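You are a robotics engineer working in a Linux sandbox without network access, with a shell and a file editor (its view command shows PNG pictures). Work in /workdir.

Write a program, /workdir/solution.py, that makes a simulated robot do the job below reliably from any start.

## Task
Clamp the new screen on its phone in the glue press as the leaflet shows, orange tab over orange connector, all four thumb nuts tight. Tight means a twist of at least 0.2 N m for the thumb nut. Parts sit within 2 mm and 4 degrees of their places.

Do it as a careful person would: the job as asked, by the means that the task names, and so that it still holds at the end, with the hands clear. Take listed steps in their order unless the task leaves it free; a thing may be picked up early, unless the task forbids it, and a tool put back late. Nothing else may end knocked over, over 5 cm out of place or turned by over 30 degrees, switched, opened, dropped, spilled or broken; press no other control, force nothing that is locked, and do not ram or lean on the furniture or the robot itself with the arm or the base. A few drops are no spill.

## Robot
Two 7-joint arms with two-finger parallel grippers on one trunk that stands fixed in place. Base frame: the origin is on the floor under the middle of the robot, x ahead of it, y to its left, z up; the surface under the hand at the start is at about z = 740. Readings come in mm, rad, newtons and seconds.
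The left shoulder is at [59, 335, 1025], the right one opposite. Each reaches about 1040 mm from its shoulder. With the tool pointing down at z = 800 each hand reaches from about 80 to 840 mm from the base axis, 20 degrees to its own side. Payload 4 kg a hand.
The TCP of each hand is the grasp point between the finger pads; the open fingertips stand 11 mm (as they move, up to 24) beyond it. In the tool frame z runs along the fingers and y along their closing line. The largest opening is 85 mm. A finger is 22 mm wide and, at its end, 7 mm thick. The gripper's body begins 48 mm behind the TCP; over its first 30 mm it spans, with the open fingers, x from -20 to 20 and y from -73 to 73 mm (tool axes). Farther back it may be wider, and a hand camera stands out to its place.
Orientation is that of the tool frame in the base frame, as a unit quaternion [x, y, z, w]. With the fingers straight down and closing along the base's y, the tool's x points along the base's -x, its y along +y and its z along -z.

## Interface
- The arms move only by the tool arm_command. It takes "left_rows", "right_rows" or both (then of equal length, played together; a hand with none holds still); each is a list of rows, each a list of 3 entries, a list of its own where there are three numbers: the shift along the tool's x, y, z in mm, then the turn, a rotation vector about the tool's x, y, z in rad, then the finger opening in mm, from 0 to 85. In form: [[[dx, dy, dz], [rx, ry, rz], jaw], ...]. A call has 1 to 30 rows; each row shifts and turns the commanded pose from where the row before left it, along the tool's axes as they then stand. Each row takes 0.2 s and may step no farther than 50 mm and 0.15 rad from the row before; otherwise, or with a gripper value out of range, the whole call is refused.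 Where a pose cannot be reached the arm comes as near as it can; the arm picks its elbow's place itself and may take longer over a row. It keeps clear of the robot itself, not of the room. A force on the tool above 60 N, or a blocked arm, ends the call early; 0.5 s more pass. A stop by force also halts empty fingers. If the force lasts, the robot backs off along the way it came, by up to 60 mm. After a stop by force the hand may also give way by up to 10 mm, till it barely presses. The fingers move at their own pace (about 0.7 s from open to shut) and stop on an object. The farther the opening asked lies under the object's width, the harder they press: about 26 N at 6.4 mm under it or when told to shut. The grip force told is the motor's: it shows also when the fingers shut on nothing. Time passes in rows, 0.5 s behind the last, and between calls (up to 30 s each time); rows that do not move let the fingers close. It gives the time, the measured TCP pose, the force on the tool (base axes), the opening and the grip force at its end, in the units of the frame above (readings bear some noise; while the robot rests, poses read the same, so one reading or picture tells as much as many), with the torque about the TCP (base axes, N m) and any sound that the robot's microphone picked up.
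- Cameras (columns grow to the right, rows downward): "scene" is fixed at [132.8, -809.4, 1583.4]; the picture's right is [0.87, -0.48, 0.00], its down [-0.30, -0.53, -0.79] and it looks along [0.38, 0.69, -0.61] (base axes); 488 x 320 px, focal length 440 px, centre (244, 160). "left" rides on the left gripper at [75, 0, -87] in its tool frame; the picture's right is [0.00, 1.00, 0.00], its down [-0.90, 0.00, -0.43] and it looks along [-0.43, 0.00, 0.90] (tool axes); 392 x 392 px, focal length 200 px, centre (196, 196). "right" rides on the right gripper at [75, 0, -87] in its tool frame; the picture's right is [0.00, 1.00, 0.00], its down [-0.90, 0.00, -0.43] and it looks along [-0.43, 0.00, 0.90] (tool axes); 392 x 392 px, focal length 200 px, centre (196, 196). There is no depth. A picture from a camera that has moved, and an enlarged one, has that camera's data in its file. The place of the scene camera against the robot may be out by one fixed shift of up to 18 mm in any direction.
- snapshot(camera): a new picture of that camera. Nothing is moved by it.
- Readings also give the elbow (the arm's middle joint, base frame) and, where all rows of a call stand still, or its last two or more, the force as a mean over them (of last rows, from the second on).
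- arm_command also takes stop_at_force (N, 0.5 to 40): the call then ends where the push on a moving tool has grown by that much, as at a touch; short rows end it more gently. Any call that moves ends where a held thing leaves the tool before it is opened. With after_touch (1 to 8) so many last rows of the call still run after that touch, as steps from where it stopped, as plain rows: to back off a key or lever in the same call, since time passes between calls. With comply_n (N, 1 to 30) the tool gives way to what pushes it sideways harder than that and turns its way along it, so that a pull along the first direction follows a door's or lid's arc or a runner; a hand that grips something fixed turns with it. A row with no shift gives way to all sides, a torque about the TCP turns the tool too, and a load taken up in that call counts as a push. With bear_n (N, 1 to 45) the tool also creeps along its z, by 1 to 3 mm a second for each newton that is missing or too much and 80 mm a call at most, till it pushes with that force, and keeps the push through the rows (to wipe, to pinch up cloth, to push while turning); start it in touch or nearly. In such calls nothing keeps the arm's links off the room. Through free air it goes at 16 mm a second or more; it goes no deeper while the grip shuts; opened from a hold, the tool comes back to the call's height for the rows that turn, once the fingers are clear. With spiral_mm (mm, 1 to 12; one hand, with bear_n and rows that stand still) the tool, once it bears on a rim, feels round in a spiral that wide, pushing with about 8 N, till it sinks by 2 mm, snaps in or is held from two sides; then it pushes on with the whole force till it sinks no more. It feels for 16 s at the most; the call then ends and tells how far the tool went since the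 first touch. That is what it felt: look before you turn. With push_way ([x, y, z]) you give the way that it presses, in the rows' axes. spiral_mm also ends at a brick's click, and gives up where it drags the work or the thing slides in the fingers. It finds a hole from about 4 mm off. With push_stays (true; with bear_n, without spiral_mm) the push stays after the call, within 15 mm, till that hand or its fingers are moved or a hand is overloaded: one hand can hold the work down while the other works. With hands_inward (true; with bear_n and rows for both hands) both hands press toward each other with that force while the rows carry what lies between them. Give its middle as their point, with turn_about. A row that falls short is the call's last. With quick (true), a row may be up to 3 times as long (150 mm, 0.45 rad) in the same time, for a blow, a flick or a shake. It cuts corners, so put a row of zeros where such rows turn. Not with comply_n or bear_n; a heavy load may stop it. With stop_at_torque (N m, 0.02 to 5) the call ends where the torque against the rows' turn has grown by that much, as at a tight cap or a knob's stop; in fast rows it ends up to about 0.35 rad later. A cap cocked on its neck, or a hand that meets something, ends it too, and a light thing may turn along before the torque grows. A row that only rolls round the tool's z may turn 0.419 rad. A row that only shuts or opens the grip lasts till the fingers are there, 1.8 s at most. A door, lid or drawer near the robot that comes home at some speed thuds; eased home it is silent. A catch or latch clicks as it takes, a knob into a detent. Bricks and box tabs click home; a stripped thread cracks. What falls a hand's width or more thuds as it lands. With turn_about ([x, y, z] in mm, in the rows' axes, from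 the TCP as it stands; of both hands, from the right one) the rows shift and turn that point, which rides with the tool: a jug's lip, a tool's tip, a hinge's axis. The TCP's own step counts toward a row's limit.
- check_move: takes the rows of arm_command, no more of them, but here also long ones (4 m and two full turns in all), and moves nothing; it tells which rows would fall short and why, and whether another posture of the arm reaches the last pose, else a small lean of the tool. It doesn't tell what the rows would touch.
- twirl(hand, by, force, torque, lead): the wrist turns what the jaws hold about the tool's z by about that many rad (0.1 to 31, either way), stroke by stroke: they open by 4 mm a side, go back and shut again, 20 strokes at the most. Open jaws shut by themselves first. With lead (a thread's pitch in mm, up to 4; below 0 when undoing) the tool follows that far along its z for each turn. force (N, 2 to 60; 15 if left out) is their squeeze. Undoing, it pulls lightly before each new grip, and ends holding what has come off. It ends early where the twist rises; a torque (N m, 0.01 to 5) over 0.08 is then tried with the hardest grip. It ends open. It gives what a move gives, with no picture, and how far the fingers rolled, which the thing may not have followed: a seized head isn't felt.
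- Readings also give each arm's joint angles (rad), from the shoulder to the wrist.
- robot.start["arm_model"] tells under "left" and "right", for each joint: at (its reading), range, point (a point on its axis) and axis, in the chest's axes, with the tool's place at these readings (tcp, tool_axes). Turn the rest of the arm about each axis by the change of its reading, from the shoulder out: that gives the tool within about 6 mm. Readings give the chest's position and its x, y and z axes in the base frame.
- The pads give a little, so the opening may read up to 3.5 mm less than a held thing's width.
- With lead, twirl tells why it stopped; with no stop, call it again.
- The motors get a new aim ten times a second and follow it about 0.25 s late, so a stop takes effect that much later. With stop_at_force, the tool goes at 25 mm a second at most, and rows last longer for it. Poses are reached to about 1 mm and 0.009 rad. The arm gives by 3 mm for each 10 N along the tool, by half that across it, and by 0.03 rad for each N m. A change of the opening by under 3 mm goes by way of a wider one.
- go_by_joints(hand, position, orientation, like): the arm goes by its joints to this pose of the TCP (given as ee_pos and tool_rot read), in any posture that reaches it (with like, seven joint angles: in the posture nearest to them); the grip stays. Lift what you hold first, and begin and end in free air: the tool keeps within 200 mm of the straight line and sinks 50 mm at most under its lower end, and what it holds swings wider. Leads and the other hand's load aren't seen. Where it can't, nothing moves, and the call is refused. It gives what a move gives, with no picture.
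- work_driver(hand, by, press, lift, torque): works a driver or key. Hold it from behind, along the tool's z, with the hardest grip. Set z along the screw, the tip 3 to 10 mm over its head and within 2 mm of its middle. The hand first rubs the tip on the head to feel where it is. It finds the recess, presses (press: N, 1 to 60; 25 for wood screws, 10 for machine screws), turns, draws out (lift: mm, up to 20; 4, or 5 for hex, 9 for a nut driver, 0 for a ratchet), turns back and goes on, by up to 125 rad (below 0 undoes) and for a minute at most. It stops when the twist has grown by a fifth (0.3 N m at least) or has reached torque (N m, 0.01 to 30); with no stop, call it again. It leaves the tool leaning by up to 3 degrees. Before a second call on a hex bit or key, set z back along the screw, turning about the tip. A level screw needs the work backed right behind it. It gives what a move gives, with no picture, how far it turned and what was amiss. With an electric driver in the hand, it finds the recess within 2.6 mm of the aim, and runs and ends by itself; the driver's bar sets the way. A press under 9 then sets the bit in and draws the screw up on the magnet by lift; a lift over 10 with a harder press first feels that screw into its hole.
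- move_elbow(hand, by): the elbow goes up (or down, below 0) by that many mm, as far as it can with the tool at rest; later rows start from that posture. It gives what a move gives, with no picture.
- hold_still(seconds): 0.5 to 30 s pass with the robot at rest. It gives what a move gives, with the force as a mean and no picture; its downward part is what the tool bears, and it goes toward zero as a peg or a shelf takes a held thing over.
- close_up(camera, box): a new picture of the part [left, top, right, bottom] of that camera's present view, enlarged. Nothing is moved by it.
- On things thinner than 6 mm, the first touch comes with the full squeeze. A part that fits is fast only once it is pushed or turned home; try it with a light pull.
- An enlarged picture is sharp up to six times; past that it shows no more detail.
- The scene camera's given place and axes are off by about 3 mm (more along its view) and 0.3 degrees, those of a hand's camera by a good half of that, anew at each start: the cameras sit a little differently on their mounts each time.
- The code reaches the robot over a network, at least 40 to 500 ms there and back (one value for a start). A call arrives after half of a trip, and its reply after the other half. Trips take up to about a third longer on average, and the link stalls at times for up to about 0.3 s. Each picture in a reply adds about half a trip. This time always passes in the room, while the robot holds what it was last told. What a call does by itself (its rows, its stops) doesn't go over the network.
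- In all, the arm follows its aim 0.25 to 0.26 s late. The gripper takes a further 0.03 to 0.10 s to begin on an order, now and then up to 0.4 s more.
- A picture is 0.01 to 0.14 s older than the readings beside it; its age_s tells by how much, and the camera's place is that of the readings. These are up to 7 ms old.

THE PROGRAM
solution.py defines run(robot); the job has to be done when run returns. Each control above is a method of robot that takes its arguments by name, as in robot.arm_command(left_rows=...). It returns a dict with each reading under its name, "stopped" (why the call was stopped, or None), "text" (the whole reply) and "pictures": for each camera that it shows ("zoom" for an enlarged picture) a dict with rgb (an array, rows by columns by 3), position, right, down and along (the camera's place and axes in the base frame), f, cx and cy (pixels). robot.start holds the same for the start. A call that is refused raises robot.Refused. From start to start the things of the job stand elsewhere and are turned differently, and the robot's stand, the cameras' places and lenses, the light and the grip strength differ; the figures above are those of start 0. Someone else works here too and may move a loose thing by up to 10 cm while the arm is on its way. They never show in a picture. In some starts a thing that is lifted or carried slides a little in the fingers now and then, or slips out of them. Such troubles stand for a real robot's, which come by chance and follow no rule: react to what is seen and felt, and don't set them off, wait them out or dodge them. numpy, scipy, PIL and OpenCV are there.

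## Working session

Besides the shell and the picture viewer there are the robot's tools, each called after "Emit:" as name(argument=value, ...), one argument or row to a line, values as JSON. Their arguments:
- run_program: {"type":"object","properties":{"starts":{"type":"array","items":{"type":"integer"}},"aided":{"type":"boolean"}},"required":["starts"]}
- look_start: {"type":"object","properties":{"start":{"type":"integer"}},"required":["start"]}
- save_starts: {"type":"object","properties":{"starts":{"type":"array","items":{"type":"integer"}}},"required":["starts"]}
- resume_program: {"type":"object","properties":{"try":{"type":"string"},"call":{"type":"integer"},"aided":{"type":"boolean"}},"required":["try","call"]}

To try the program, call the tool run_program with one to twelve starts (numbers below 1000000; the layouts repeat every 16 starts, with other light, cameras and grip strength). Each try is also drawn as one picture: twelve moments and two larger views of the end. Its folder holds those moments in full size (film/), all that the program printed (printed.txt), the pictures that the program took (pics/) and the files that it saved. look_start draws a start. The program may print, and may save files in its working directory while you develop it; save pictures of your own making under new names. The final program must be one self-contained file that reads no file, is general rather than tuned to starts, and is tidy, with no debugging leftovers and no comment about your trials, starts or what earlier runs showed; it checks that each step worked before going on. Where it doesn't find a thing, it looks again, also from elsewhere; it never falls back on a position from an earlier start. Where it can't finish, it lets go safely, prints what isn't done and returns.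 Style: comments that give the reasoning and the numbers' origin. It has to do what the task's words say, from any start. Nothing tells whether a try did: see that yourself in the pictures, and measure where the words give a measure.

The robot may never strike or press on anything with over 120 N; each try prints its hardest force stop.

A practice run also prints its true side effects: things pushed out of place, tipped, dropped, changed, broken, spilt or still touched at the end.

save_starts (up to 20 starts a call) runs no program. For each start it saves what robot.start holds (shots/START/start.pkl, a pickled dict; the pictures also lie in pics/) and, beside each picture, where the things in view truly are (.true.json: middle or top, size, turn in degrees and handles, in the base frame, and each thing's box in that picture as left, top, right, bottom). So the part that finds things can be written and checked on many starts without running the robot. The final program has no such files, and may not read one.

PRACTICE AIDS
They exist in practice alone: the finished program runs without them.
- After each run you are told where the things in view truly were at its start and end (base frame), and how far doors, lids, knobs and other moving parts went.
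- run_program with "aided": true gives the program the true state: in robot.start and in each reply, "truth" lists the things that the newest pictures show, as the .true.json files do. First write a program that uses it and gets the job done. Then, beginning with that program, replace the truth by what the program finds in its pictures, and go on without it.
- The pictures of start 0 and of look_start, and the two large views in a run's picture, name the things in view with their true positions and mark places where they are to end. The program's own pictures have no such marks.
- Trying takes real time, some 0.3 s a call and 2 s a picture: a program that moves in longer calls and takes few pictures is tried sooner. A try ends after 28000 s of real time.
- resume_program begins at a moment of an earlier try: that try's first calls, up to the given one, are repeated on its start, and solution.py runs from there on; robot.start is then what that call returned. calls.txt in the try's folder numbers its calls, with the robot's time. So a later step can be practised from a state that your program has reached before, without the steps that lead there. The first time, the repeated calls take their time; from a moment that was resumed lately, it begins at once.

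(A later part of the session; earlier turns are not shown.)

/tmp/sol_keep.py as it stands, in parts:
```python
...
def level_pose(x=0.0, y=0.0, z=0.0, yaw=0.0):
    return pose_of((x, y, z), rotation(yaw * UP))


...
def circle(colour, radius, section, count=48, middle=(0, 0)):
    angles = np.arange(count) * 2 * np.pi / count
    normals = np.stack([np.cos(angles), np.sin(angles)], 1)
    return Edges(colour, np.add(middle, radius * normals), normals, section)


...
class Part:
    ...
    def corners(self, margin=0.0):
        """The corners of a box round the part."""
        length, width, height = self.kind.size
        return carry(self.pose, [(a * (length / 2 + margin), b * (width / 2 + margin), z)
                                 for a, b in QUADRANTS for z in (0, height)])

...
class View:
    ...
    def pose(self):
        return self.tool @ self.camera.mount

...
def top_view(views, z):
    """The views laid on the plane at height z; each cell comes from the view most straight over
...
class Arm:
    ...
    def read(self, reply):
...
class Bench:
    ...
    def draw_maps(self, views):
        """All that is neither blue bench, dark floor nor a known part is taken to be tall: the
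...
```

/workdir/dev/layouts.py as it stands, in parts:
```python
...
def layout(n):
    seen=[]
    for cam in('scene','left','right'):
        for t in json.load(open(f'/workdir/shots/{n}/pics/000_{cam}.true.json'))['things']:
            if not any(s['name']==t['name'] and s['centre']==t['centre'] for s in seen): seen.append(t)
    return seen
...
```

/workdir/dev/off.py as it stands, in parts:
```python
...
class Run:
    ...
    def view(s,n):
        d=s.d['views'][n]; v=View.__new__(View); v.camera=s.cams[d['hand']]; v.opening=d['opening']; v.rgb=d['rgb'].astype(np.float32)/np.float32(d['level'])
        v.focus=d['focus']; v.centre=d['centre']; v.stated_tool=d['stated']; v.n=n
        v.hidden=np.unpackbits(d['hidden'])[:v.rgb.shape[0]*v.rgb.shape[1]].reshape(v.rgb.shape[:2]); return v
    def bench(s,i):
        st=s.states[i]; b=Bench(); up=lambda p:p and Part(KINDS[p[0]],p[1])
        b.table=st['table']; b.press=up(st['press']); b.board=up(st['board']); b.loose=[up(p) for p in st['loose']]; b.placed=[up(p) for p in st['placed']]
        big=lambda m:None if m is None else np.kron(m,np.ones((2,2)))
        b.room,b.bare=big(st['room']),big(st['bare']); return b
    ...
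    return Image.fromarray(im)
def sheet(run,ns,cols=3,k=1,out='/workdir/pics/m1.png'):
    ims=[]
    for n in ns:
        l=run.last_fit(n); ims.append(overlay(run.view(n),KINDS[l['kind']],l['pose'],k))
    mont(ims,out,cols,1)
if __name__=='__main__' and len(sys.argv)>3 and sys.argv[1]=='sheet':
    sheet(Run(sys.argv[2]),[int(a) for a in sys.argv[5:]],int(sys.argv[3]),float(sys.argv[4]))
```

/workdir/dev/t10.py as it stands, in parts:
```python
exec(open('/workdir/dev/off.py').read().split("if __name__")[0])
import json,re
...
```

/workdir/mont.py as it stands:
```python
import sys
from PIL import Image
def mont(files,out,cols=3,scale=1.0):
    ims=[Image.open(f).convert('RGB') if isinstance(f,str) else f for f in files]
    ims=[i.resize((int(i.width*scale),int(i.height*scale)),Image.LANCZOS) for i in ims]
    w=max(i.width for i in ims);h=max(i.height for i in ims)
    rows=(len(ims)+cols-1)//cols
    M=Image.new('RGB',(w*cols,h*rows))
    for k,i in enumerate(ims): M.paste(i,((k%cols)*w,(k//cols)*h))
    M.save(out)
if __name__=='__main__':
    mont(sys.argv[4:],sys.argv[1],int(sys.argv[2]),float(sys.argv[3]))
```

Emit:
resume_program(
  try="014_start3",
  call=239,
  aided=true,
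)

```text
start 3: the program ran to its end; ended at 402 s after 14 calls; force stops 0; side effects: none; picture: runs/015_start3/film.png
truly, at the start (base frame, mm): phone mould middle [698.0, 438.0, 750.0], turned -176.0 degrees; open phone middle [557.0, 364.0, 757.0], turned -95.0 degrees; replacement screen middle [467.0, 372.0, 754.0], turned -95.0 degrees; pressure pad middle [493.0, 178.0, 744.0], turned -132.0 degrees; press plate middle [723.0, -200.0, 756.0], turned -69.0 degrees; rubber buffer middle [531.0, -52.0, 745.0], turned -17.0 degrees; rubber buffer middle [698.0, 190.0, 745.0], turned -103.0 degrees; rubber buffer middle [437.0, -216.0, 745.0], turned 77.0 degrees; rubber buffer middle [614.0, -39.0, 745.0], turned -69.0 degrees; thumb nut middle [733.0, 77.0, 747.0], turned -4.0 degrees; thumb nut middle [701.0, -22.0, 747.0], turned -49.0 degrees; thumb nut middle [584.0, -121.0, 747.0], turned -145.0 degrees; thumb nut middle [538.0, -176.0, 747.0], turned -47.0 degrees; screen parts board middle [557.0, 364.0, 746.0], turned -95.0 degrees; loan phone middle [678.0, -425.0, 814.0], turned -90.0 degrees; loan phone middle [726.0, -425.0, 814.0], turned -90.0 degrees
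truly, at the end (base frame, mm): phone mould middle [625.0, 100.0, 757.0], turned 90.0 degrees; open phone middle [625.0, 100.0, 762.0], turned -90.0 degrees; replacement screen middle [625.0, 101.0, 766.0], turned -90.0 degrees; pressure pad middle [625.0, 100.0, 772.0], turned -90.0 degrees; press plate middle [625.0, 100.0, 793.0], turned -90.0 degrees; rubber buffer middle [671.0, 56.0, 790.0], turned -3.0 degrees; rubber buffer middle [698.0, 190.0, 745.0], turned -103.0 degrees; rubber buffer middle [578.0, 143.0, 790.0], turned 155.0 degrees; rubber buffer middle [672.0, 144.0, 790.0], turned -40.0 degrees; thumb nut middle [733.0, 77.0, 747.0], turned -4.0 degrees; thumb nut middle [701.0, -22.0, 747.0], turned -49.0 degrees; thumb nut middle [584.0, -121.0, 747.0], turned -145.0 degrees; thumb nut middle [538.0, -176.0, 747.0], turned -47.0 degrees; screen parts board middle [557.0, 364.0, 746.0], turned -95.0 degrees; leaflet middle [890.0, 146.0, 873.0], turned -89.0 degrees
[576.0, 144.4, 827.8] time_s: 387.2
left_ee_pos: [391.5, 369.3, 1007.1]
left_tool_rot: [0.998, 0.058, 0.0, 0.002]
left_contact_force: [-0.5, -0.6, -0.3]
left_wrist_torque: [0.01, 0.01, 0.02]
left_grip_width: 25.8
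left_grip_force: 0.1
left_joint angles: [0.01, 0.106, 0.15, 1.88, -0.021, 1.157, 0.031]
left_elbow: [107.1, 330.2, 1443.1]
right_ee_pos: [576.0, 144.4, 827.8]
right_tool_rot: [0.931, 0.365, 0.004, 0.001]
right_contact_force: [-0.2, -0.4, 0.9]
right_wrist_torque: [-0.02, 0.01, 0.0]
right_grip_width: 17.9
right_grip_force: 31.9
right_joint angles: [0.71, 1.182, -0.143, 0.55, 0.14, 1.408, -0.04]
right_elbow: 
[('pressure pad', [625.0, 100.0, 772.0], 0), ('press plate', [625.0, 100.0, 793.0], 0), ('rubber buffer', [671.0, 56.0, 790.0], 0), ('rubber buffer', [698.0, 190.0, 745.0], 0), ('rubber buffer', [577.0, 145.0, 806.0], 0), ('rubber buffer', [672.0, 144.0, 790.0], 0)]
{} [576.0, 144.6, 827.8] [-0.2, -0.7, 2.4] [-0.01, -0.04, 0.01] 17.9 None
{} [576.1, 144.6, 827.8] [0.2, -0.2, 2.8] [0.0, -0.01, 0.02] 17.9 None
{} [576.2, 144.5, 827.6] [-0.3, -0.5, 3.4] [-0.04, 0.02, 0.01] 17.9 None
{} [576.4, 144.3, 827.3] [1.2, -1.4, 3.1] [-0.03, 0.02, 0.03] 17.9 None
{} [577.0, 144.4, 827.3] [1.0, -1.3, 5.3] [-0.06, -0.01, -0.01] 17.9 None
{} [577.0, 144.1, 823.0] [1.0, -0.5, 0.6] [-0.04, -0.07, -0.01] 17.9 None
{} [577.0, 144.1, 823.0] [2.0, -2.6, -1.6] [-0.06, -0.04, 0.0] 17.9 None
{} [577.0, 144.2, 823.0] [1.1, -2.6, -0.3] [-0.04, -0.02, -0.01] 17.9 None
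[('pressure pad', [625.0, 100.0, 772.0], 0), ('press plate', [625.0, 100.0, 793.0], 0), ('rubber buffer', [671.0, 56.0, 790.0], 0), ('rubber buffer', [698.0, 190.0, 745.0], 0), ('rubber buffer', [577.0, 145.0, 801.0], 1), ('rubber buffer', [672.0, 144.0, 790.0], 0)]
{} [577.4, 143.9, 827.2] [-1.0, -0.7, 0.3] [-0.02, 0.0, 0.01] 17.9 None
{'stop_at_force': 3} [576.8, 144.3, 824.0] [2.5, 0.0, -1.3] [-0.05, -0.03, 0.0] 17.9 None
{} [576.5, 145.0, 824.2] [0.5, -0.3, -1.5] [-0.01, 0.01, 0.01] 22.2 None
[('pressure pad', [625.0, 100.0, 772.0], 0), ('press plate', [625.0, 100.0, 793.0], 0), ('rubber buffer', [671.0, 56.0, 790.0], 0), ('rubber buffer', [698.0, 190.0, 745.0], 0), ('rubber buffer', [578.0, 143.0, 790.0], 0), ('rubber buffer', [672.0, 144.0, 790.0], 0)]
```

```bash
cd /workdir; cat dev/layouts.py; cat > dev/t11.py <<'EOF'
exec(open('/workdir/dev/off.py').read().split("if __name__")[0])
from layouts import layout
im=np.full((4*330,4*420,3),255,np.uint8)
K={'phone mould':MOULD,'open phone':PHONE,'replacement screen':SCREEN,'pressure pad':PAD,'press plate':PLATE,'rubber buffer':BUFFER,'thumb nut':NUT,'screen parts board':BOARD}
PR=[(675,100),(625,150),(675,100),(625,100),(625,50),(725,50),(625,50),(675,100),(625,50),(675,50),(625,50),(625,50),(675,100),(525,50),(625,50),(675,100)]
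W=[548,599,552,549,496,497,496,548,494,497,495,498,551,500,493,547]
C={MOULD:(0,160,0),PHONE:(120,120,120),SCREEN:(0,0,0),PAD:(220,0,0),PLATE:(0,180,220),BUFFER:(230,190,0),NUT:(0,0,0),BOARD:(150,100,100),PRESS:(0,0,200)}
for n in range(16):
    ox,oy=(n%4)*420,(n//4)*330
    P=lambda p:(int(ox+(620-p[1])*.42),int(oy+(950-p[0])*.42+30))
    def draw(k,pose):
        if k.round: cv2.circle(im,P(pose[:3,3]),int(k.size[0]*.21),C[k],1)
        else: cv2.polylines(im,[np.array([P(c) for c in Part(k,pose).corners()[[0,4,2,6]]])],True,C[k],1)
    draw(PRESS,level_pose(*PR[n],0,-np.pi/2)); cv2.line(im,P((300,W[n])),P((950,W[n])),(0,0,0),2)
    s=f'{n}'
    for t in layout(n):
        if t['name'] in K:
            draw(K[t['name']],level_pose(*t['centre'][:2],0,np.radians(t['yaw'])))
            if t['tilt'] or t['name']=='phone mould': s+=f" {t['name'][-5:]} z{t['centre'][2]:.0f} t{t['tilt']}"
    cv2.putText(im,s,(ox+5,oy+20),0,.5,(0,0,0),1)
Image.fromarray(im).save('pics/m1.png')
EOF
python3 dev/t11.py
```

```text
import json,glob
def layout(n):
    seen=[]
    for cam in('scene','left','right'):
        for t in json.load(open(f'/workdir/shots/{n}/pics/000_{cam}.true.json'))['things']:
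            if not any(s['name']==t['name'] and s['centre']==t['centre'] for s in seen): seen.append(t)
    return seen
if __name__=='__main__':
    ab={'phone mould':'M','open phone':'Ph','replacement screen':'S','pressure pad':'Pad','press plate':'Pl','rubber buffer':'b','thumb nut':'n','screen parts board':'B'}
    for n in range(16):
        print(n,' '.join(f"{ab.get(t['name'],t['name'])}({t['centre'][0]:.0f},{t['centre'][1]:.0f}"+(f",{t['yaw']:.0f}" if ab.get(t['name']) not in('b','n') else '')+(f",T{t['tilt']}" if t['tilt'] else '')+(f",z{t['foot_top_z'][0]:.0f}" if t['foot_top_z'][0]!=740 and ab.get(t['name']) not in('Ph','S') else '')+')' for t in sorted(layout(n),key=lambda t:t['name']) if t['name'] in ab))
```

View /workdir/pics/m1.png

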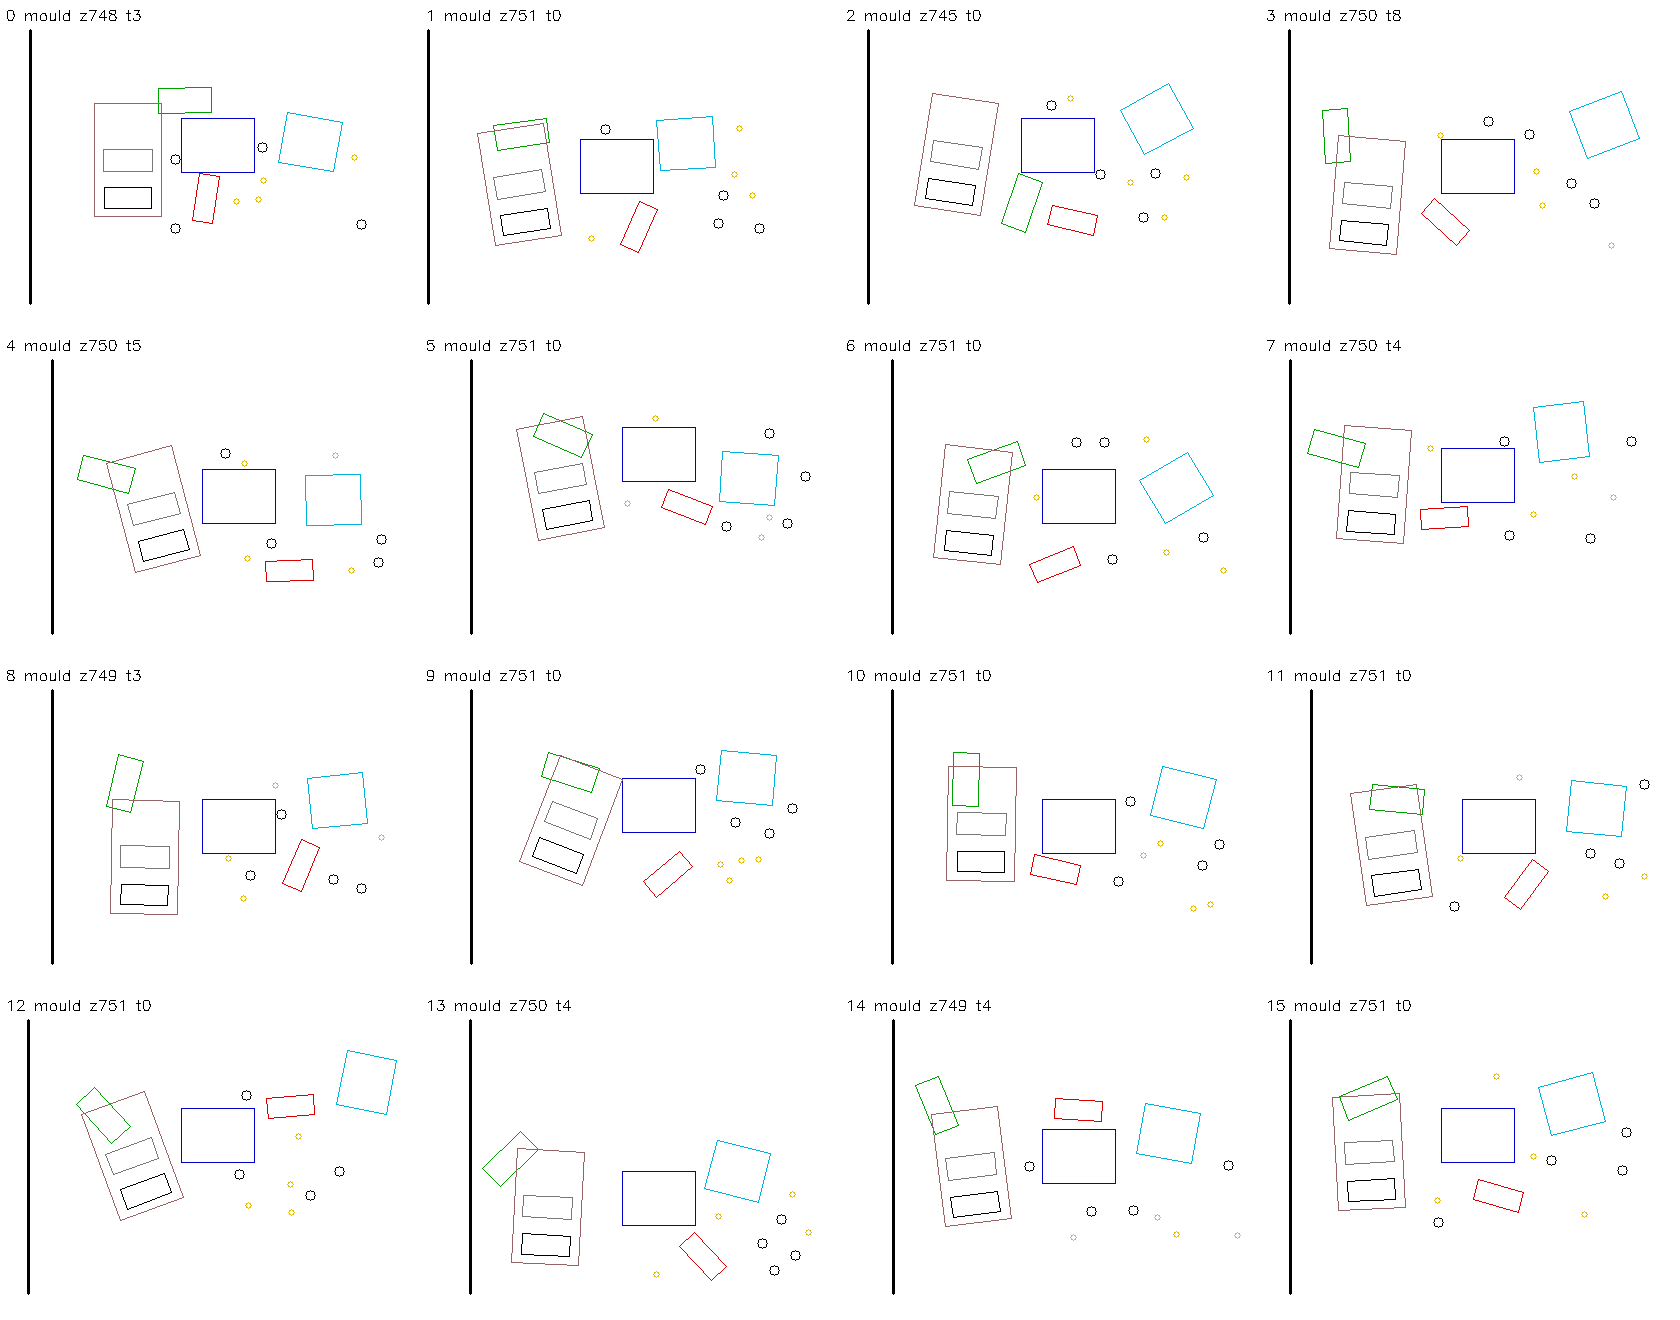

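```bash
cd /workdir; sed -n 28,99p runs/014_start3/printed.txt | cut -c1-210
```

```text
   fit pressure pad v[6, 3, 4] [492.77 177.97 739.74] yaw 47.84 tilt [-0. -0.] share 0.86 moved [-0.16  0.51  0.  ]
   fit press plate v[11, 7, 10] [ 723.57 -199.43  739.74] yaw 110.65 tilt [-0.  0.] share 0.87 moved [1.52 1.76 0.  ]
   fit rubber buffer v[7, 4, 6] [696.92 189.55 739.73] yaw -89.99 tilt [-0. -0.] share 0.79 moved [ 0.45 -0.08 -0.  ]
   fit rubber buffer v[6, 7, 11] [614.1  -38.76 739.74] yaw -89.99 tilt [-0.  0.] share 1.00 moved [-0.24  0.1  -0.  ]
   fit rubber buffer v[6, 10, 7] [530.72 -51.7  739.74] yaw -89.99 tilt [0. 0.] share 0.99 moved [-0.3  -0.88 -0.  ]
   fit rubber buffer v[10, 11, 6] [ 437.36 -216.42  739.74] yaw -89.99 tilt [0. 0.] share 0.81 moved [ 0.24  0.09 -0.  ]
   fit thumb nut v[7, 6, 11] [732.32  77.62 739.74] yaw -89.99 tilt [0. 0.] share 1.00 moved [ 0.19 -0.95  0.  ]
   fit thumb nut v[11, 10, 6] [ 584.01 -120.9   739.74] yaw -89.99 tilt [ 0. -0.] share 0.91 moved [ 0.5   0.01 -0.  ]
   fit thumb nut v[10, 11, 6] [ 538.52 -175.67  739.74] yaw -89.99 tilt [ 0. -0.] share 1.00 moved [0.07 0.52 0.  ]
   fit thumb nut v[7, 6, 11] [700.48 -21.77 739.74] yaw -89.99 tilt [-0. -0.] share 1.00 moved [ 1.27  0.98 -0.  ]
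  table 739.74 mounts [array([-1.65,  0.9 ,  1.63, -0.63, -1.35, -0.93]), array([-0.77, -0.89,  5.09, -0.4 , -0.47,  3.57])]
   press [625.08 100.18 751.74] yaw -89.99 tilt [-0. -0.]
   parts board [557.   363.9  739.73] yaw 84.84 tilt [-0. -0.]
   mould [699.11 437.82 739.74] yaw 4.31 tilt [-0. -0.]
   phone [556.86 363.95 752.44] yaw -95.33 tilt [ 0. -0.]
   screen [467.12 372.   752.44] yaw -95.34 tilt [ 0. -0.]
   pressure pad [492.77 177.97 739.74] yaw 47.84 tilt [-0. -0.]
   press plate [ 723.57 -199.43  739.74] yaw 110.65 tilt [-0.  0.]
   rubber buffer [696.92 189.55 739.73] yaw -89.99 tilt [-0. -0.]
   rubber buffer [614.1  -38.76 739.74] yaw -89.99 tilt [-0.  0.]
   rubber buffer [530.72 -51.7  739.74] yaw -89.99 tilt [0. 0.]
   rubber buffer [ 437.36 -216.42  739.74] yaw -89.99 tilt [0. 0.]
   thumb nut [732.32  77.62 739.74] yaw -89.99 tilt [0. 0.]
   thumb nut [ 584.01 -120.9   739.74] yaw -89.99 tilt [ 0. -0.]
   thumb nut [ 538.52 -175.67  739.74] yaw -89.99 tilt [ 0. -0.]
   thumb nut [700.48 -21.77 739.74] yaw -89.99 tilt [-0. -0.]
== 1 mould into the press call 27 t 54 real 82 cpu 19
   plan mould [699.11 437.82] left cost -0.08 lean 0 hold [10.   -0.   20.32] rolls 3.05 1.97
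    #28 t71.6 arm_co l n2 {} p[628.8  99.5 857.8] w70.8 g0.1 F[ 0.  -0.3  0.2] T[ 0.02 -0.01  0.  ] el[ 382.  252. 1283.] q7 1.843  
    #29 t75.8 arm_co l n17 {} p[708.  439.9 864.5] w70.8 g0.0 F[0.8 0.  0.6] T[0.   0.02 0.03] el[ 412.  365. 1252.] q7 0.192  
   fit mould v[30] [697.76 437.48 739.74] yaw 4.87 tilt [0. 0.] share 0.53 moved [-1.37 -0.24  0.  ]
   fit mould v[30] [698.12 437.14 744.97] yaw 4.45 tilt [0.8  7.22] share 0.99 moved [-1.04 -0.61  5.23]
   plan mould [698.12 437.14] left cost -0.56 lean 0 hold [-0.    0.   20.32] rolls 3.05 1.96
    #31 t77.6 arm_co l n1 {} p[698.9 438.5 861. ] w70.8 g0.1 F[ 0.1 -1.5 -0.1] T[0.03 0.05 0.02] el[ 410.  390. 1255.] q7 0.244  
    #32 t81.8 arm_co l n17 {'stop_at_force': 6.0} p[699.  440.4 778.2] w70.8 g0.0 F[ 0.6 -0.7  0.5] T[ 0.03 -0.02  0.  ] el[ 432.  396. 1217.] q7 0.286  
   fit mould v[30, 33] [697.85 437.32 739.74] yaw 4.47 tilt [-0.  0.] share 0.50 moved [-0.26  0.21  0.  ]
   fit mould v[30, 33] [698.31 437.05 745.57] yaw 4.51 tilt [0.45 7.8 ] share 0.95 moved [ 0.19 -0.11  0.6 ]
   fit mould v[33] [698.27 436.77 745.34] yaw 4.43 tilt [0.61 7.83] share 1.00 moved [-0.06 -0.24 -0.27]
    #34 t84.4 arm_co l n5 {'stop_at_force': 4} p[698.3 439.8 766.6] w70.8 g0.0 F[0.1 0.5 0.3] T[ 0.   -0.01 -0.02] el[ 431.  398. 1209.] q7 0.3  
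    #35 t86.3 arm_co l n1 {} p[698.3 440.  766.7] w59.7 g39.2 F[-0.5 -0.4  2.1] T[0.06 0.04 0.04] el[ 432.  396. 1210.] q7 0.298  
    #36 t87.4 arm_co l n2 {} p[697.5 438.8 833.2] w59.7 g38.6 F[-0.3 -0.8 -0.7] T[0.01 0.02 0.  ] el[ 413.  394. 1240.] q7 0.272  
    #37 t91.3 arm_co l n12 {} p[626.3 101.4 836.1] w59.7 g38.9 F[-0.7 -0.6 -0.7] T[ 0.    0.01 -0.03] el[ 374.  229. 1284.] q7 1.119  
   fit mould v[38] [626.28 101.39 814.6 ] yaw -89.94 tilt [ 0.16 -0.51] share 0.92 moved [-0.12  0.02 -0.39]
    #39 t95.1 arm_co l n12 {'stop_at_force': 6.0} p[625.2 101.7 781.8] w59.7 g38.8 F[-0.4 -0.1 -1.5] T[-0.01  0.01 -0.01] el[ 392.  223. 1262.] q7 1.115  
   fit mould v[40] [625.23 101.44 760.44] yaw -89.95 tilt [ 0.14 -0.16] share 1.00 moved [-0.06 -0.02  0.12]
    #41 t96.6 arm_co l n1 {'stop_at_force': 6.0} p[625.6 100.4 779.1] w59.7 g39.6 F[-0.9  0.4 -0.6] T[-0.02  0.02  0.  ] el[ 393.  225. 1261.] q7 1.114  
    #42 t97.5 arm_co l n1 {'stop_at_force': 3} p[625.3 100.5 779.9] w59.7 g39.0 F[-0.5  0.2 -0.4] T[-0.02  0.    0.03] el[ 389.  225. 1264.] q7 1.108  
    #43 t98.5 arm_co l n1 {'stop_at_force': 3} p[625.1 101.  778. ] w59.7 g39.5 F[-0.3  0.2 -0.7] T[-0.01  0.    0.01] el[ 394.  223. 1262.] q7 1.114  
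    #44 t99.5 arm_co l n1 {'stop_at_force': 3} p[625.4 100.9 778.6] w59.7 g39.1 F[ 0.5 -0.7  0. ] T[ 0.03  0.01 -0.01] el[ 394.  225. 1264.] q7 1.114  
    #45 t100.5 arm_co l n1 {'stop_at_force': 3} p[625.5 100.3 779.5] w59.7 g38.9 F[-0.5 -0.3 -0.7] T[ 0.01  0.02 -0.03] el[ 388.  227. 1263.] q7 1.114  
    #46 t101.5 arm_co l n1 {'stop_at_force': 3} p[625.1 100.2 778.7] w59.7 g39.4 F[ 0.   0.2 -0.3] T[ 0.02 -0.02  0.01] el[ 393.  225. 1261.] q7 1.114  
    #47 t103.0 arm_co l n4 {'stop_at_force': 3.0} p[625.6 100.  776.6] w59.7 g39.5 F[-0.6 -0.6 -0.8] T[ 0.04 -0.03  0.  ] el[ 395.  222. 1259.] q7 1.112  
    #48 t104.7 arm_co l n5 {'stop_at_force': 6} p[625.3 100.  776.2] w59.7 g39.0 F[0.  0.6 0.5] T[-0.04  0.    0.03] el[ 394.  222. 1260.] q7 1.108 stopped in row 4 (left hand): the force on the tool changed by
    #49 t105.7 arm_co l n1 {'stop_at_force': 6.0} p[625.4 100.6 779. ] w59.7 g39.0 F[ 0.3 -0.2 -0.2] T[0.   0.01 0.  ] el[ 396.  226. 1260.] q7 1.114  
   fit mould v[50] [625.28 100.23 757.92] yaw -89.94 tilt [ 0.37 -0.06] share 0.94 moved [ 0.02  0.01 -0.03]
    #51 t107.1 arm_co l n1 {'stop_at_force': 6.0} p[625.3 100.4 779.2] w59.7 g39.2 F[-0.8 -0.3 -1. ] T[ 0.02  0.   -0.04] el[ 390.  224. 1263.] q7 1.108  
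    #52 t108.7 arm_co l n4 {'stop_at_force': 3.0} p[625.3 100.2 776.4] w59.7 g39.3 F[-0.2  0.2 -0.2] T[ 0.   -0.02  0.01] el[ 392.  224. 1259.] q7 1.108  
    #53 t110.3 arm_co l n5 {'stop_at_force': 6} p[625.1 100.1 776.2] w59.7 g39.7 F[-0.1 -0.7  0.3] T[ 0.   -0.05  0.02] el[ 392.  224. 1259.] q7 1.108 stopped in row 4 (left hand): the force on the tool changed
    #54 t111.4 arm_co l n1 {'stop_at_force': 6.0} p[625.8 101.2 778.7] w59.7 g39.1 F[-0.2  0.2 -0.3] T[ 0.01  0.04 -0.02] el[ 390.  222. 1260.] q7 1.11  
   fit mould v[55] [625.75 100.77 757.09] yaw -89.94 tilt [-0.04 -0.14] share 0.94 moved [-0.02 -0.    0.  ]
    #56 t113.0 arm_co l n1 {'stop_at_force': 6.0} p[624.5 100.5 778.6] w59.7 g39.2 F[ 0.  -0.2 -0.7] T[0. 0. 0.] el[ 390.  222. 1260.] q7 1.108  
    #57 t113.9 arm_co l n1 {'stop_at_force': 3} p[624.7  99.5 779.3] w59.7 g39.2 F[ 0.  -0.5 -0.7] T[-0.01 -0.01 -0.05] el[ 391.  224. 1262.] q7 1.107  
    #58 t114.8 arm_co l n1 {'stop_at_force': 3} p[625.8 100.  778.6] w59.7 g39.0 F[ 0.4  1.2 -0.8] T[ 0.01  0.   -0.02] el[ 392.  225. 1262.] q7 1.108  
    #59 t115.8 arm_co l n1 {'stop_at_force': 3} p[625.7 100.  778.4] w59.7 g39.2 F[ 0.   0.  -0.7] T[-0.01  0.    0.02] el[ 392.  222. 1259.] q7 1.1  
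    #60 t116.8 arm_co l n1 {'stop_at_force': 3} p[625.   99.7 778.6] w59.7 g39.4 F[ 0.2  0.  -0.6] T[-0.03 -0.02 -0.02] el[ 392.  227. 1261.] q7 1.112  
    #61 t118.3 arm_co l n4 {'stop_at_force': 3.0} p[625.1  99.7 775.4] w59.7 g38.7 F[0.3 1.2 0.9] T[-0.06  0.04 -0.01] el[ 391.  226. 1264.] q7 1.112  
    #62 t119.9 arm_co l n4 {'stop_at_force': 6} p[624.9  99.7 774.3] w59.7 g38.9 F[ 0.1  0.7 -1.4] T[0.03 0.03 0.02] el[ 391.  225. 1259.] q7 1.112 stopped in row 4 (left hand): the force on the tool changed by
    #63 t121.1 arm_co l n1 {} p[625.1  99.7 774.4] w67.9 g0.1 F[ 0.4 -0.1  0. ] T[ 0.02 -0.01 -0.01] el[ 392.  223. 1261.] q7 1.103  
    #64 t122.0 arm_co l n1 {} p[624.6  99.8 792.4] w67.9 g0.0 F[-0.3 -0.6  0. ] T[0.   0.04 0.  ] el[ 388.  225. 1269.] q7 1.105  
   fit mould v[65] [624.85  99.77 752.12] yaw -90.08 tilt [-0.05 -0.22] share 0.95 moved [ 0.4  -0.24  0.38]
   -> mould [ 0.4  -0.24  0.38] [624.85  99.77 752.12] yaw -90.08 tilt [-0.05 -0.22]
== 2 phone into the mould call 65 t 122 real 159 cpu 22
```

```bash
cd /workdir; sed -n 1,200p runs/014_start13/printed.txt | grep -v "^   fit" | cut -c1-260 | sed -n 1,75p
```

```text
== 0 look the bench over call 0 t 0 real 0 cpu 1
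    #1 t2.9 arm_co r n11 {} p[ 349.2 -480.2 1000.5] w85.1 g0.1 F[-0.1 -0.4  1.1] T[-0.01 -0.02  0.04] el[  82. -387. 1438.] q7 2.042  
    #2 t9.8 arm_co l n30 {} p[ 582.8  321.4 1037.8] w60.6 g0.2 F[-0.2  1.1  0.1] T[-0.01 -0.01 -0.02] el[ 271.  287. 1386.] q7 -1.005  
    #3 t11.2 arm_co l n3 {} p[ 590.4  335.2 1039. ] w60.6 g0.1 F[0.1 0.4 1.5] T[-0.02 -0.01  0.  ] el[ 281.  286. 1377.] q7 -1.372  
    #6 t15.1 arm_co l n7 {} p[ 590.5   41.8 1039.3] w60.6 g0.1 F[-1.1 -0.3 -0.1] T[ 0.03 -0.02 -0.04] el[ 293.  148. 1325.] q7 -1.913  
    #9 t19.4 arm_co l n9 {} p[389.3 368.4 999.5] w60.6 g0.0 F[ 0.3 -1.   0.2] T[-0.02  0.    0.  ] el[ 111.  309. 1445.] q7 -1.951  
    #10 t22.1 arm_co r n8 {} p[ 589.4 -253.9 1040.2] w60.3 g0.1 F[-0.1 -0.1  0.2] T[ 0.01  0.   -0.02] el[ 304. -387. 1362.] q7 1.161  
    #13 t27.3 arm_co r n8 {} p[575.6  46.1 893.1] w60.3 g0.0 F[0.  0.  0.4] T[0.02 0.03 0.03] el[ 398. -211. 1245.] q7 1.604  
    #15 t31.3 arm_co r n14 {} p[487.5  24.3 861.6] w60.3 g0.0 F[-0.4  0.5  0.1] T[-0.01 -0.02 -0.03] el[ 327. -196. 1323.] q7 -0.265  
    #17 t35.4 arm_co r n14 {} p[532.5 102.  876.9] w60.3 g0.0 F[ 0.2 -0.8  1.3] T[ 0.02  0.01 -0.01] el[ 308.  -94. 1274.] q7 -1.962  
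    #19 t40.3 arm_co r n14 {} p[ 352.9 -480.3 1000.8] w60.3 g0.1 F[ 0.5 -0.5 -0.1] T[-0.02  0.03 -0.02] el[ 112. -331. 1444.] q7 -1.897  
    #20 t43.9 arm_co l n10 {} p[535.8   2.1 892.5] w60.6 g0.0 F[ 0.2 -0.1 -0.2] T[0.01 0.   0.  ] el[ 276.  123. 1325.] q7 -1.737  
    #22 t48.6 arm_co l n14 {} p[486.3  76.  860.8] w60.6 g0.1 F[-0.3  0.1 -0.6] T[-0.03  0.01 -0.02] el[ 288.  227. 1363.] q7 -0.042  
    #24 t52.8 arm_co l n14 {} p[574.5  59.3 876.8] w60.6 g0.1 F[-1.4  0.  -0.1] T[ 0.   -0.06 -0.02] el[ 373.  274. 1298.] q7 1.679  
    #26 t55.0 arm_co l n2 {} p[523.8  51.5 861.1] w0.3 g31.5 F[ 0.2  0.  -0.9] T[ 0.01 -0.01 -0.01] el[ 357.  276. 1317.] q7 1.63  
    #27 t59.1 arm_co l n17 {'stop_at_force': 6.0} p[523.5  51.1 780.8] w0.3 g31.2 F[-0.6 -0.4 -0.4] T[ 0.    0.01 -0.01] el[ 386.  260. 1277.] q7 1.578  
    #28 t61.4 arm_co l n21 {'stop_at_force': 3.0} p[523.9  51.6 775.9] w0.3 g31.0 F[ 0.4  0.4 -0.4] T[0.01 0.   0.01] el[ 389.  258. 1277.] q7 1.574 stopped in row 7 (left hand): the force on the tool changed by as much as was asked; the commanded pose now li 
  table 739.82 mounts [array([ 0.69, -0.57,  3.37, -1.2 , -3.18,  3.36]), array([-0.26, -1.02,  0.67, -0.33, -0.36,  2.83])]
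   press [525.14  50.41 751.82] yaw -90.09 tilt [-0.  0.]
   parts board [505.32 316.55 739.82] yaw 87.16 tilt [ 0. -0.]
   mould [619.3  404.77 739.82] yaw 133.22 tilt [ 0. -0.]
   phone [503.64 316.56 752.52] yaw -91.65 tilt [-0. -0.]
   screen [415.08 320.87 752.52] yaw -92.88 tilt [-0. -0.]
   pressure pad [387.   -53.05 739.83] yaw 42.78 tilt [0. 0.]
   press plate [ 590.63 -136.42  739.83] yaw 76.10 tilt [ 0. -0.]
   rubber buffer [ 534.44 -267.57  739.82] yaw -90.09 tilt [-0.  0.]
   rubber buffer [481.73 -90.99 739.82] yaw -90.09 tilt [ 0. -0.]
   rubber buffer [ 443.58 -303.14  739.82] yaw -90.09 tilt [0. 0.]
   rubber buffer [344.47  58.7  739.82] yaw -90.09 tilt [0. 0.]
   thumb nut [ 891.05 -180.95  739.82] yaw -90.09 tilt [0. 0.]
   thumb nut [ 476.3  -240.    739.82] yaw -90.09 tilt [ 0. -0.]
   thumb nut [ 417.11 -195.    739.82] yaw -90.09 tilt [ 0. -0.]
   thumb nut [ 390.19 -271.71  739.82] yaw -90.09 tilt [ 0. -0.]
== 1 mould into the press call 28 t 61 real 85 cpu 19
   plan mould [619.3  404.77] None
   plan mould [619.3  404.77] left cost 6.67 lean 20 hold [22.99  0.   24.15] rolls 2.16 2.03
    #29 t79.5 arm_co l n2 {} p[524.7  53.  861.5] w70.5 g0.0 F[-0.2  0.  -0.7] T[ 0.    0.02 -0.02] el[ 359.  278. 1318.] q7 1.637  
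    #30 t82.5 arm_co l n13 {} p[581.8 320.6 860.1] w70.5 g0.0 F[ 0.   0.2 -0.2] T[0.   0.   0.02] el[ 293.  437. 1358.] q7 1.223 stopped in row 11 (left hand): the arm was blocked (upper arm on something outside); the commanded pose is now {'the left upper arm
  TROUBLE the left arm was stopped in row 11 (left hand): the arm was blocked (upper arm on something outside); the commanded pose is now the measured one call 30
mould into the press: the left arm was stopped in row 11 (left hand): the arm was blocked (upper arm on something outside); the commanded pose is now the measured one
    #31 t83.7 arm_co l n1 {} p[581.6 320.6 859.9] w78.3 g0.0 F[-0.3 -0.1  0.4] T[-0.02  0.01 -0.02] el[ 293.  437. 1358.] q7 1.222  {'the left upper arm leant on something, up to 15 N': '', 'stops so far': 1}
    #32 t88.5 arm_co l n20 {} p[ 635.3  275.5 1037.9] w60.7 g0.1 F[ 0.1 -0.1 -0.2] T[-0.03  0.02  0.01] el[ 321.  270. 1350.] q7 -1.548  {'the left upper arm leant on something, up to 14 N': '', 'stops so far': 1}
    #35 t92.5 arm_co l n7 {} p[ 636.2  -18.7 1039.4] w60.7 g0.1 F[ 0.2 -0.2  0.6] T[ 0.   -0.03 -0.01] el[ 369.  141. 1240.] q7 -2.084  {'stops so far': 1}
    #38 t97.6 arm_co l n11 {} p[390.5 370.4 999.5] w60.7 g0.1 F[ 0.7 -0.5 -0.4] T[-0.02  0.01 -0.02] el[ 109.  318. 1446.] q7 -2.019  {'stops so far': 1}
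    #39 t104.8 arm_co r n28 {} p[ 635.9 -314.4 1040.6] w60.3 g0.0 F[-0.2 -1.   0.2] T[ 0.   -0.01 -0.02] el[ 325. -351. 1348.] q7 1.47  {'stops so far': 1}
== 1 mould into the press call 41 t 105 real 137 cpu 33
   plan mould [619.87 405.28] None
   plan mould [619.87 405.28] left cost 6.84 lean 20 hold [22.99  0.   24.15] rolls 2.17 2.03
    #42 t121.2 arm_co r n8 {} p[ 352.1 -481.7 1000.7] w60.3 g0.0 F[ 0.  -0.4 -0.2] T[-0.01  0.03  0.01] el[  98. -358. 1444.] q7 1.553  {'stops so far': 1}
    #43 t125.3 arm_co l n22 {} p[539.2 397.1 907.3] w70.4 g0.0 F[-0.9 -0.6 -0.5] T[-0.03 -0.01  0.03] el[ 249.  369. 1399.] q7 0.387 stopped in row 17 (left hand): the arm was blocked (forearm on something outside); the commanded pose is now t {'the left forea
  TROUBLE the left arm was stopped in row 17 (left hand): the arm was blocked (forearm on something outside); the commanded pose is now the measured one call 43
mould into the press: the left arm was stopped in row 17 (left hand): the arm was blocked (forearm on something outside); the commanded pose is now the measured one
    #44 t126.8 arm_co l n1 {} p[537.8 396.4 907.7] w78.5 g0.1 F[-0.5 -0.2  0.2] T[ 0.   -0.01  0.01] el[ 249.  371. 1398.] q7 0.387  {'the left forearm leant on something, up to 12 N': '', 'hardest press of base, trunk or arm so far': '37 N', 'stops so far': 2
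    #45 t130.5 arm_co l n11 {} p[ 518.3  376.9 1041. ] w60.4 g0.0 F[ 0.  -0.4  1.4] T[ 0.01  0.01 -0.01] el[ 221.  294. 1412.] q7 -1.278  {'the left forearm leant on something, up to 9 N': '', 'hardest press of base, trunk or arm so far': '37 N', 'stops so far
    #48 t133.6 arm_co l n7 {} p[ 518.8   80.5 1041.2] w60.4 g0.0 F[ 0.5 -0.1  0.7] T[-0.08  0.02  0.  ] el[ 224.  184. 1385.] q7 -1.895  {'hardest press of base, trunk or arm so far': '37 N', 'stops so far': 2}
    #51 t137.6 arm_co l n8 {} p[ 390.7  371.4 1000.7] w60.4 g0.1 F[ 0.3 -0.3 -0.1] T[-0.03  0.03  0.  ] el[ 113.  308. 1441.] q7 -1.948  {'hardest press of base, trunk or arm so far': '37 N', 'stops so far': 2}
    #52 t140.1 arm_co r n8 {} p[ 520.3 -215.8 1040.4] w60.3 g0.1 F[-0.2  0.1 -0.1] T[-0.03  0.    0.01] el[ 234. -327. 1407.] q7 1.215  {'hardest press of base, trunk or arm so far': '37 N', 'stops so far': 2}
== 1 mould into the press call 54 t 140 real 179 cpu 45
   plan mould [620.77 403.71] None
   plan mould [620.77 403.71] None
  TROUBLE the mould cannot be gripped where it lies call 54
mould into the press: the mould cannot be gripped where it lies
    #55 t154.0 arm_co r n1 {} p[ 520.3 -215.8 1041.7] w68.3 g0.1 F[ 0.  -0.2  0.1] T[0.   0.03 0.  ] el[ 236. -331. 1406.] q7 1.215  {'hardest press of base, trunk or arm so far': '37 N', 'stops so far': 2}
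    #56 t156.0 arm_co r n2 {} p[ 589.5 -255.5 1041.1] w60.3 g0.1 F[-1.  -0.5  0.7] T[0.02 0.01 0.01] el[ 288. -341. 1377.] q7 1.321  {'hardest press of base, trunk or arm so far': '37 N', 'stops so far': 2}
    #59 t160.1 arm_co r n8 {} p[ 351.2 -480.5  999.7] w60.3 g0.1 F[0.4 0.8 0.1] T[ 0.    0.03 -0.02] el[  96. -356. 1443.] q7 1.435  {'hardest press of base, trunk or arm so far': '37 N', 'stops so far': 2}
    #60 t163.5 arm_co l n9 {} p[ 590.6   41.2 1040.5] w60.4 g0.1 F[0.2 0.3 0.7] T[ 0.03  0.   -0.01] el[ 299.  153. 1324.] q7 -1.923  {'hardest press of base, trunk or arm so far': '37 N', 'stops so far': 2}
    #63 t167.3 arm_co l n7 {} p[ 588.8  335.2 1039.7] w60.4 g0.1 F[ 0.1 -0.4 -0.7] T[-0.01 -0.03 -0.01] el[ 283.  281. 1375.] q7 -1.379  {'hardest press of base, trunk or arm so far': '37 N', 'stops so far': 2}
== 1 mould into the press call 65 t 167 real 211 cpu 56
   plan mould [619.16 404.81] None
   plan mould [619.16 404.81] left cost 6.78 lean 20 hold [22.99  0.   24.15] rolls 2.16 2.03
    #66 t181.2 arm_co l n17 {} p[608.  383.2 909.9] w70.5 g0.1 F[ 1.2  0.7 -0.1] T[ 0.01 -0.01  0.04] el[ 282.  403. 1374.] q7 0.735 stopped in row 15 (left hand): the arm was blocked (forearm on something outside); the commanded pose is now t {'the left forea
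  TROUBLE the left arm was stopped in row 15 (left hand): the arm was blocked (forearm on something outside); the commanded pose is now the measured one call 66
mould into the press: the left arm was stopped in row 15 (left hand): the arm was blocked (forearm on something outside); the commanded pose is now the measured one
    #67 t182.5 arm_co l n1 {} p[608.5 383.6 909.4] w78.3 g0.1 F[ 0.1  0.  -0.3] T[-0.02 -0.01 -0.01] el[ 284.  404. 1373.] q7 0.735  {'the left forearm leant on something, up to 9 N': '', 'hardest press of base, trunk or arm so far': '37 N', 'stops so far': 3}
    #68 t186.9 arm_co l n14 {} p[ 634.9  279.5 1038.9] w60.5 g0.1 F[-1.  -0.5  0. ] T[ 0.04 -0.04 -0.01] el[ 324.  258. 1346.] q7 -1.494  {'the left forearm leant on something, up to 9 N': '', 'hardest press of base, trunk or arm so far': '37 N', 'stops so far
```

```bash
cd /workdir; cat > dev/t12.py <<'EOF'
exec(open('/workdir/dev/off.py').read().split("if __name__")[0])
ims=[]
for name in ('014_start13','014_start5'):
    r=Run(name); ns=sorted(r.d['views'])[:6]; print(ns)
    vs=[r.view(n) for n in ns]; b=r.bench(1)
    rgb=top_view(vs,740); im=(255*np.clip(rgb*.8,0,1)).astype(np.uint8)
    b.room=None; b.draw_maps(vs)
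    c,_=cv2.findContours((b.room<0).astype(np.uint8),cv2.RETR_LIST,cv2.CHAIN_APPROX_NONE); cv2.drawContours(im,c,-1,(255,0,255),1)
    ims.append(Image.fromarray(im[::-1,::-1]))
mont(ims,'pics/m1.png',1,1)
EOF
python3 dev/t12.py
```

```text
[4, 5, 7, 8, 11, 12]
[4, 5, 7, 8, 11, 12]
```

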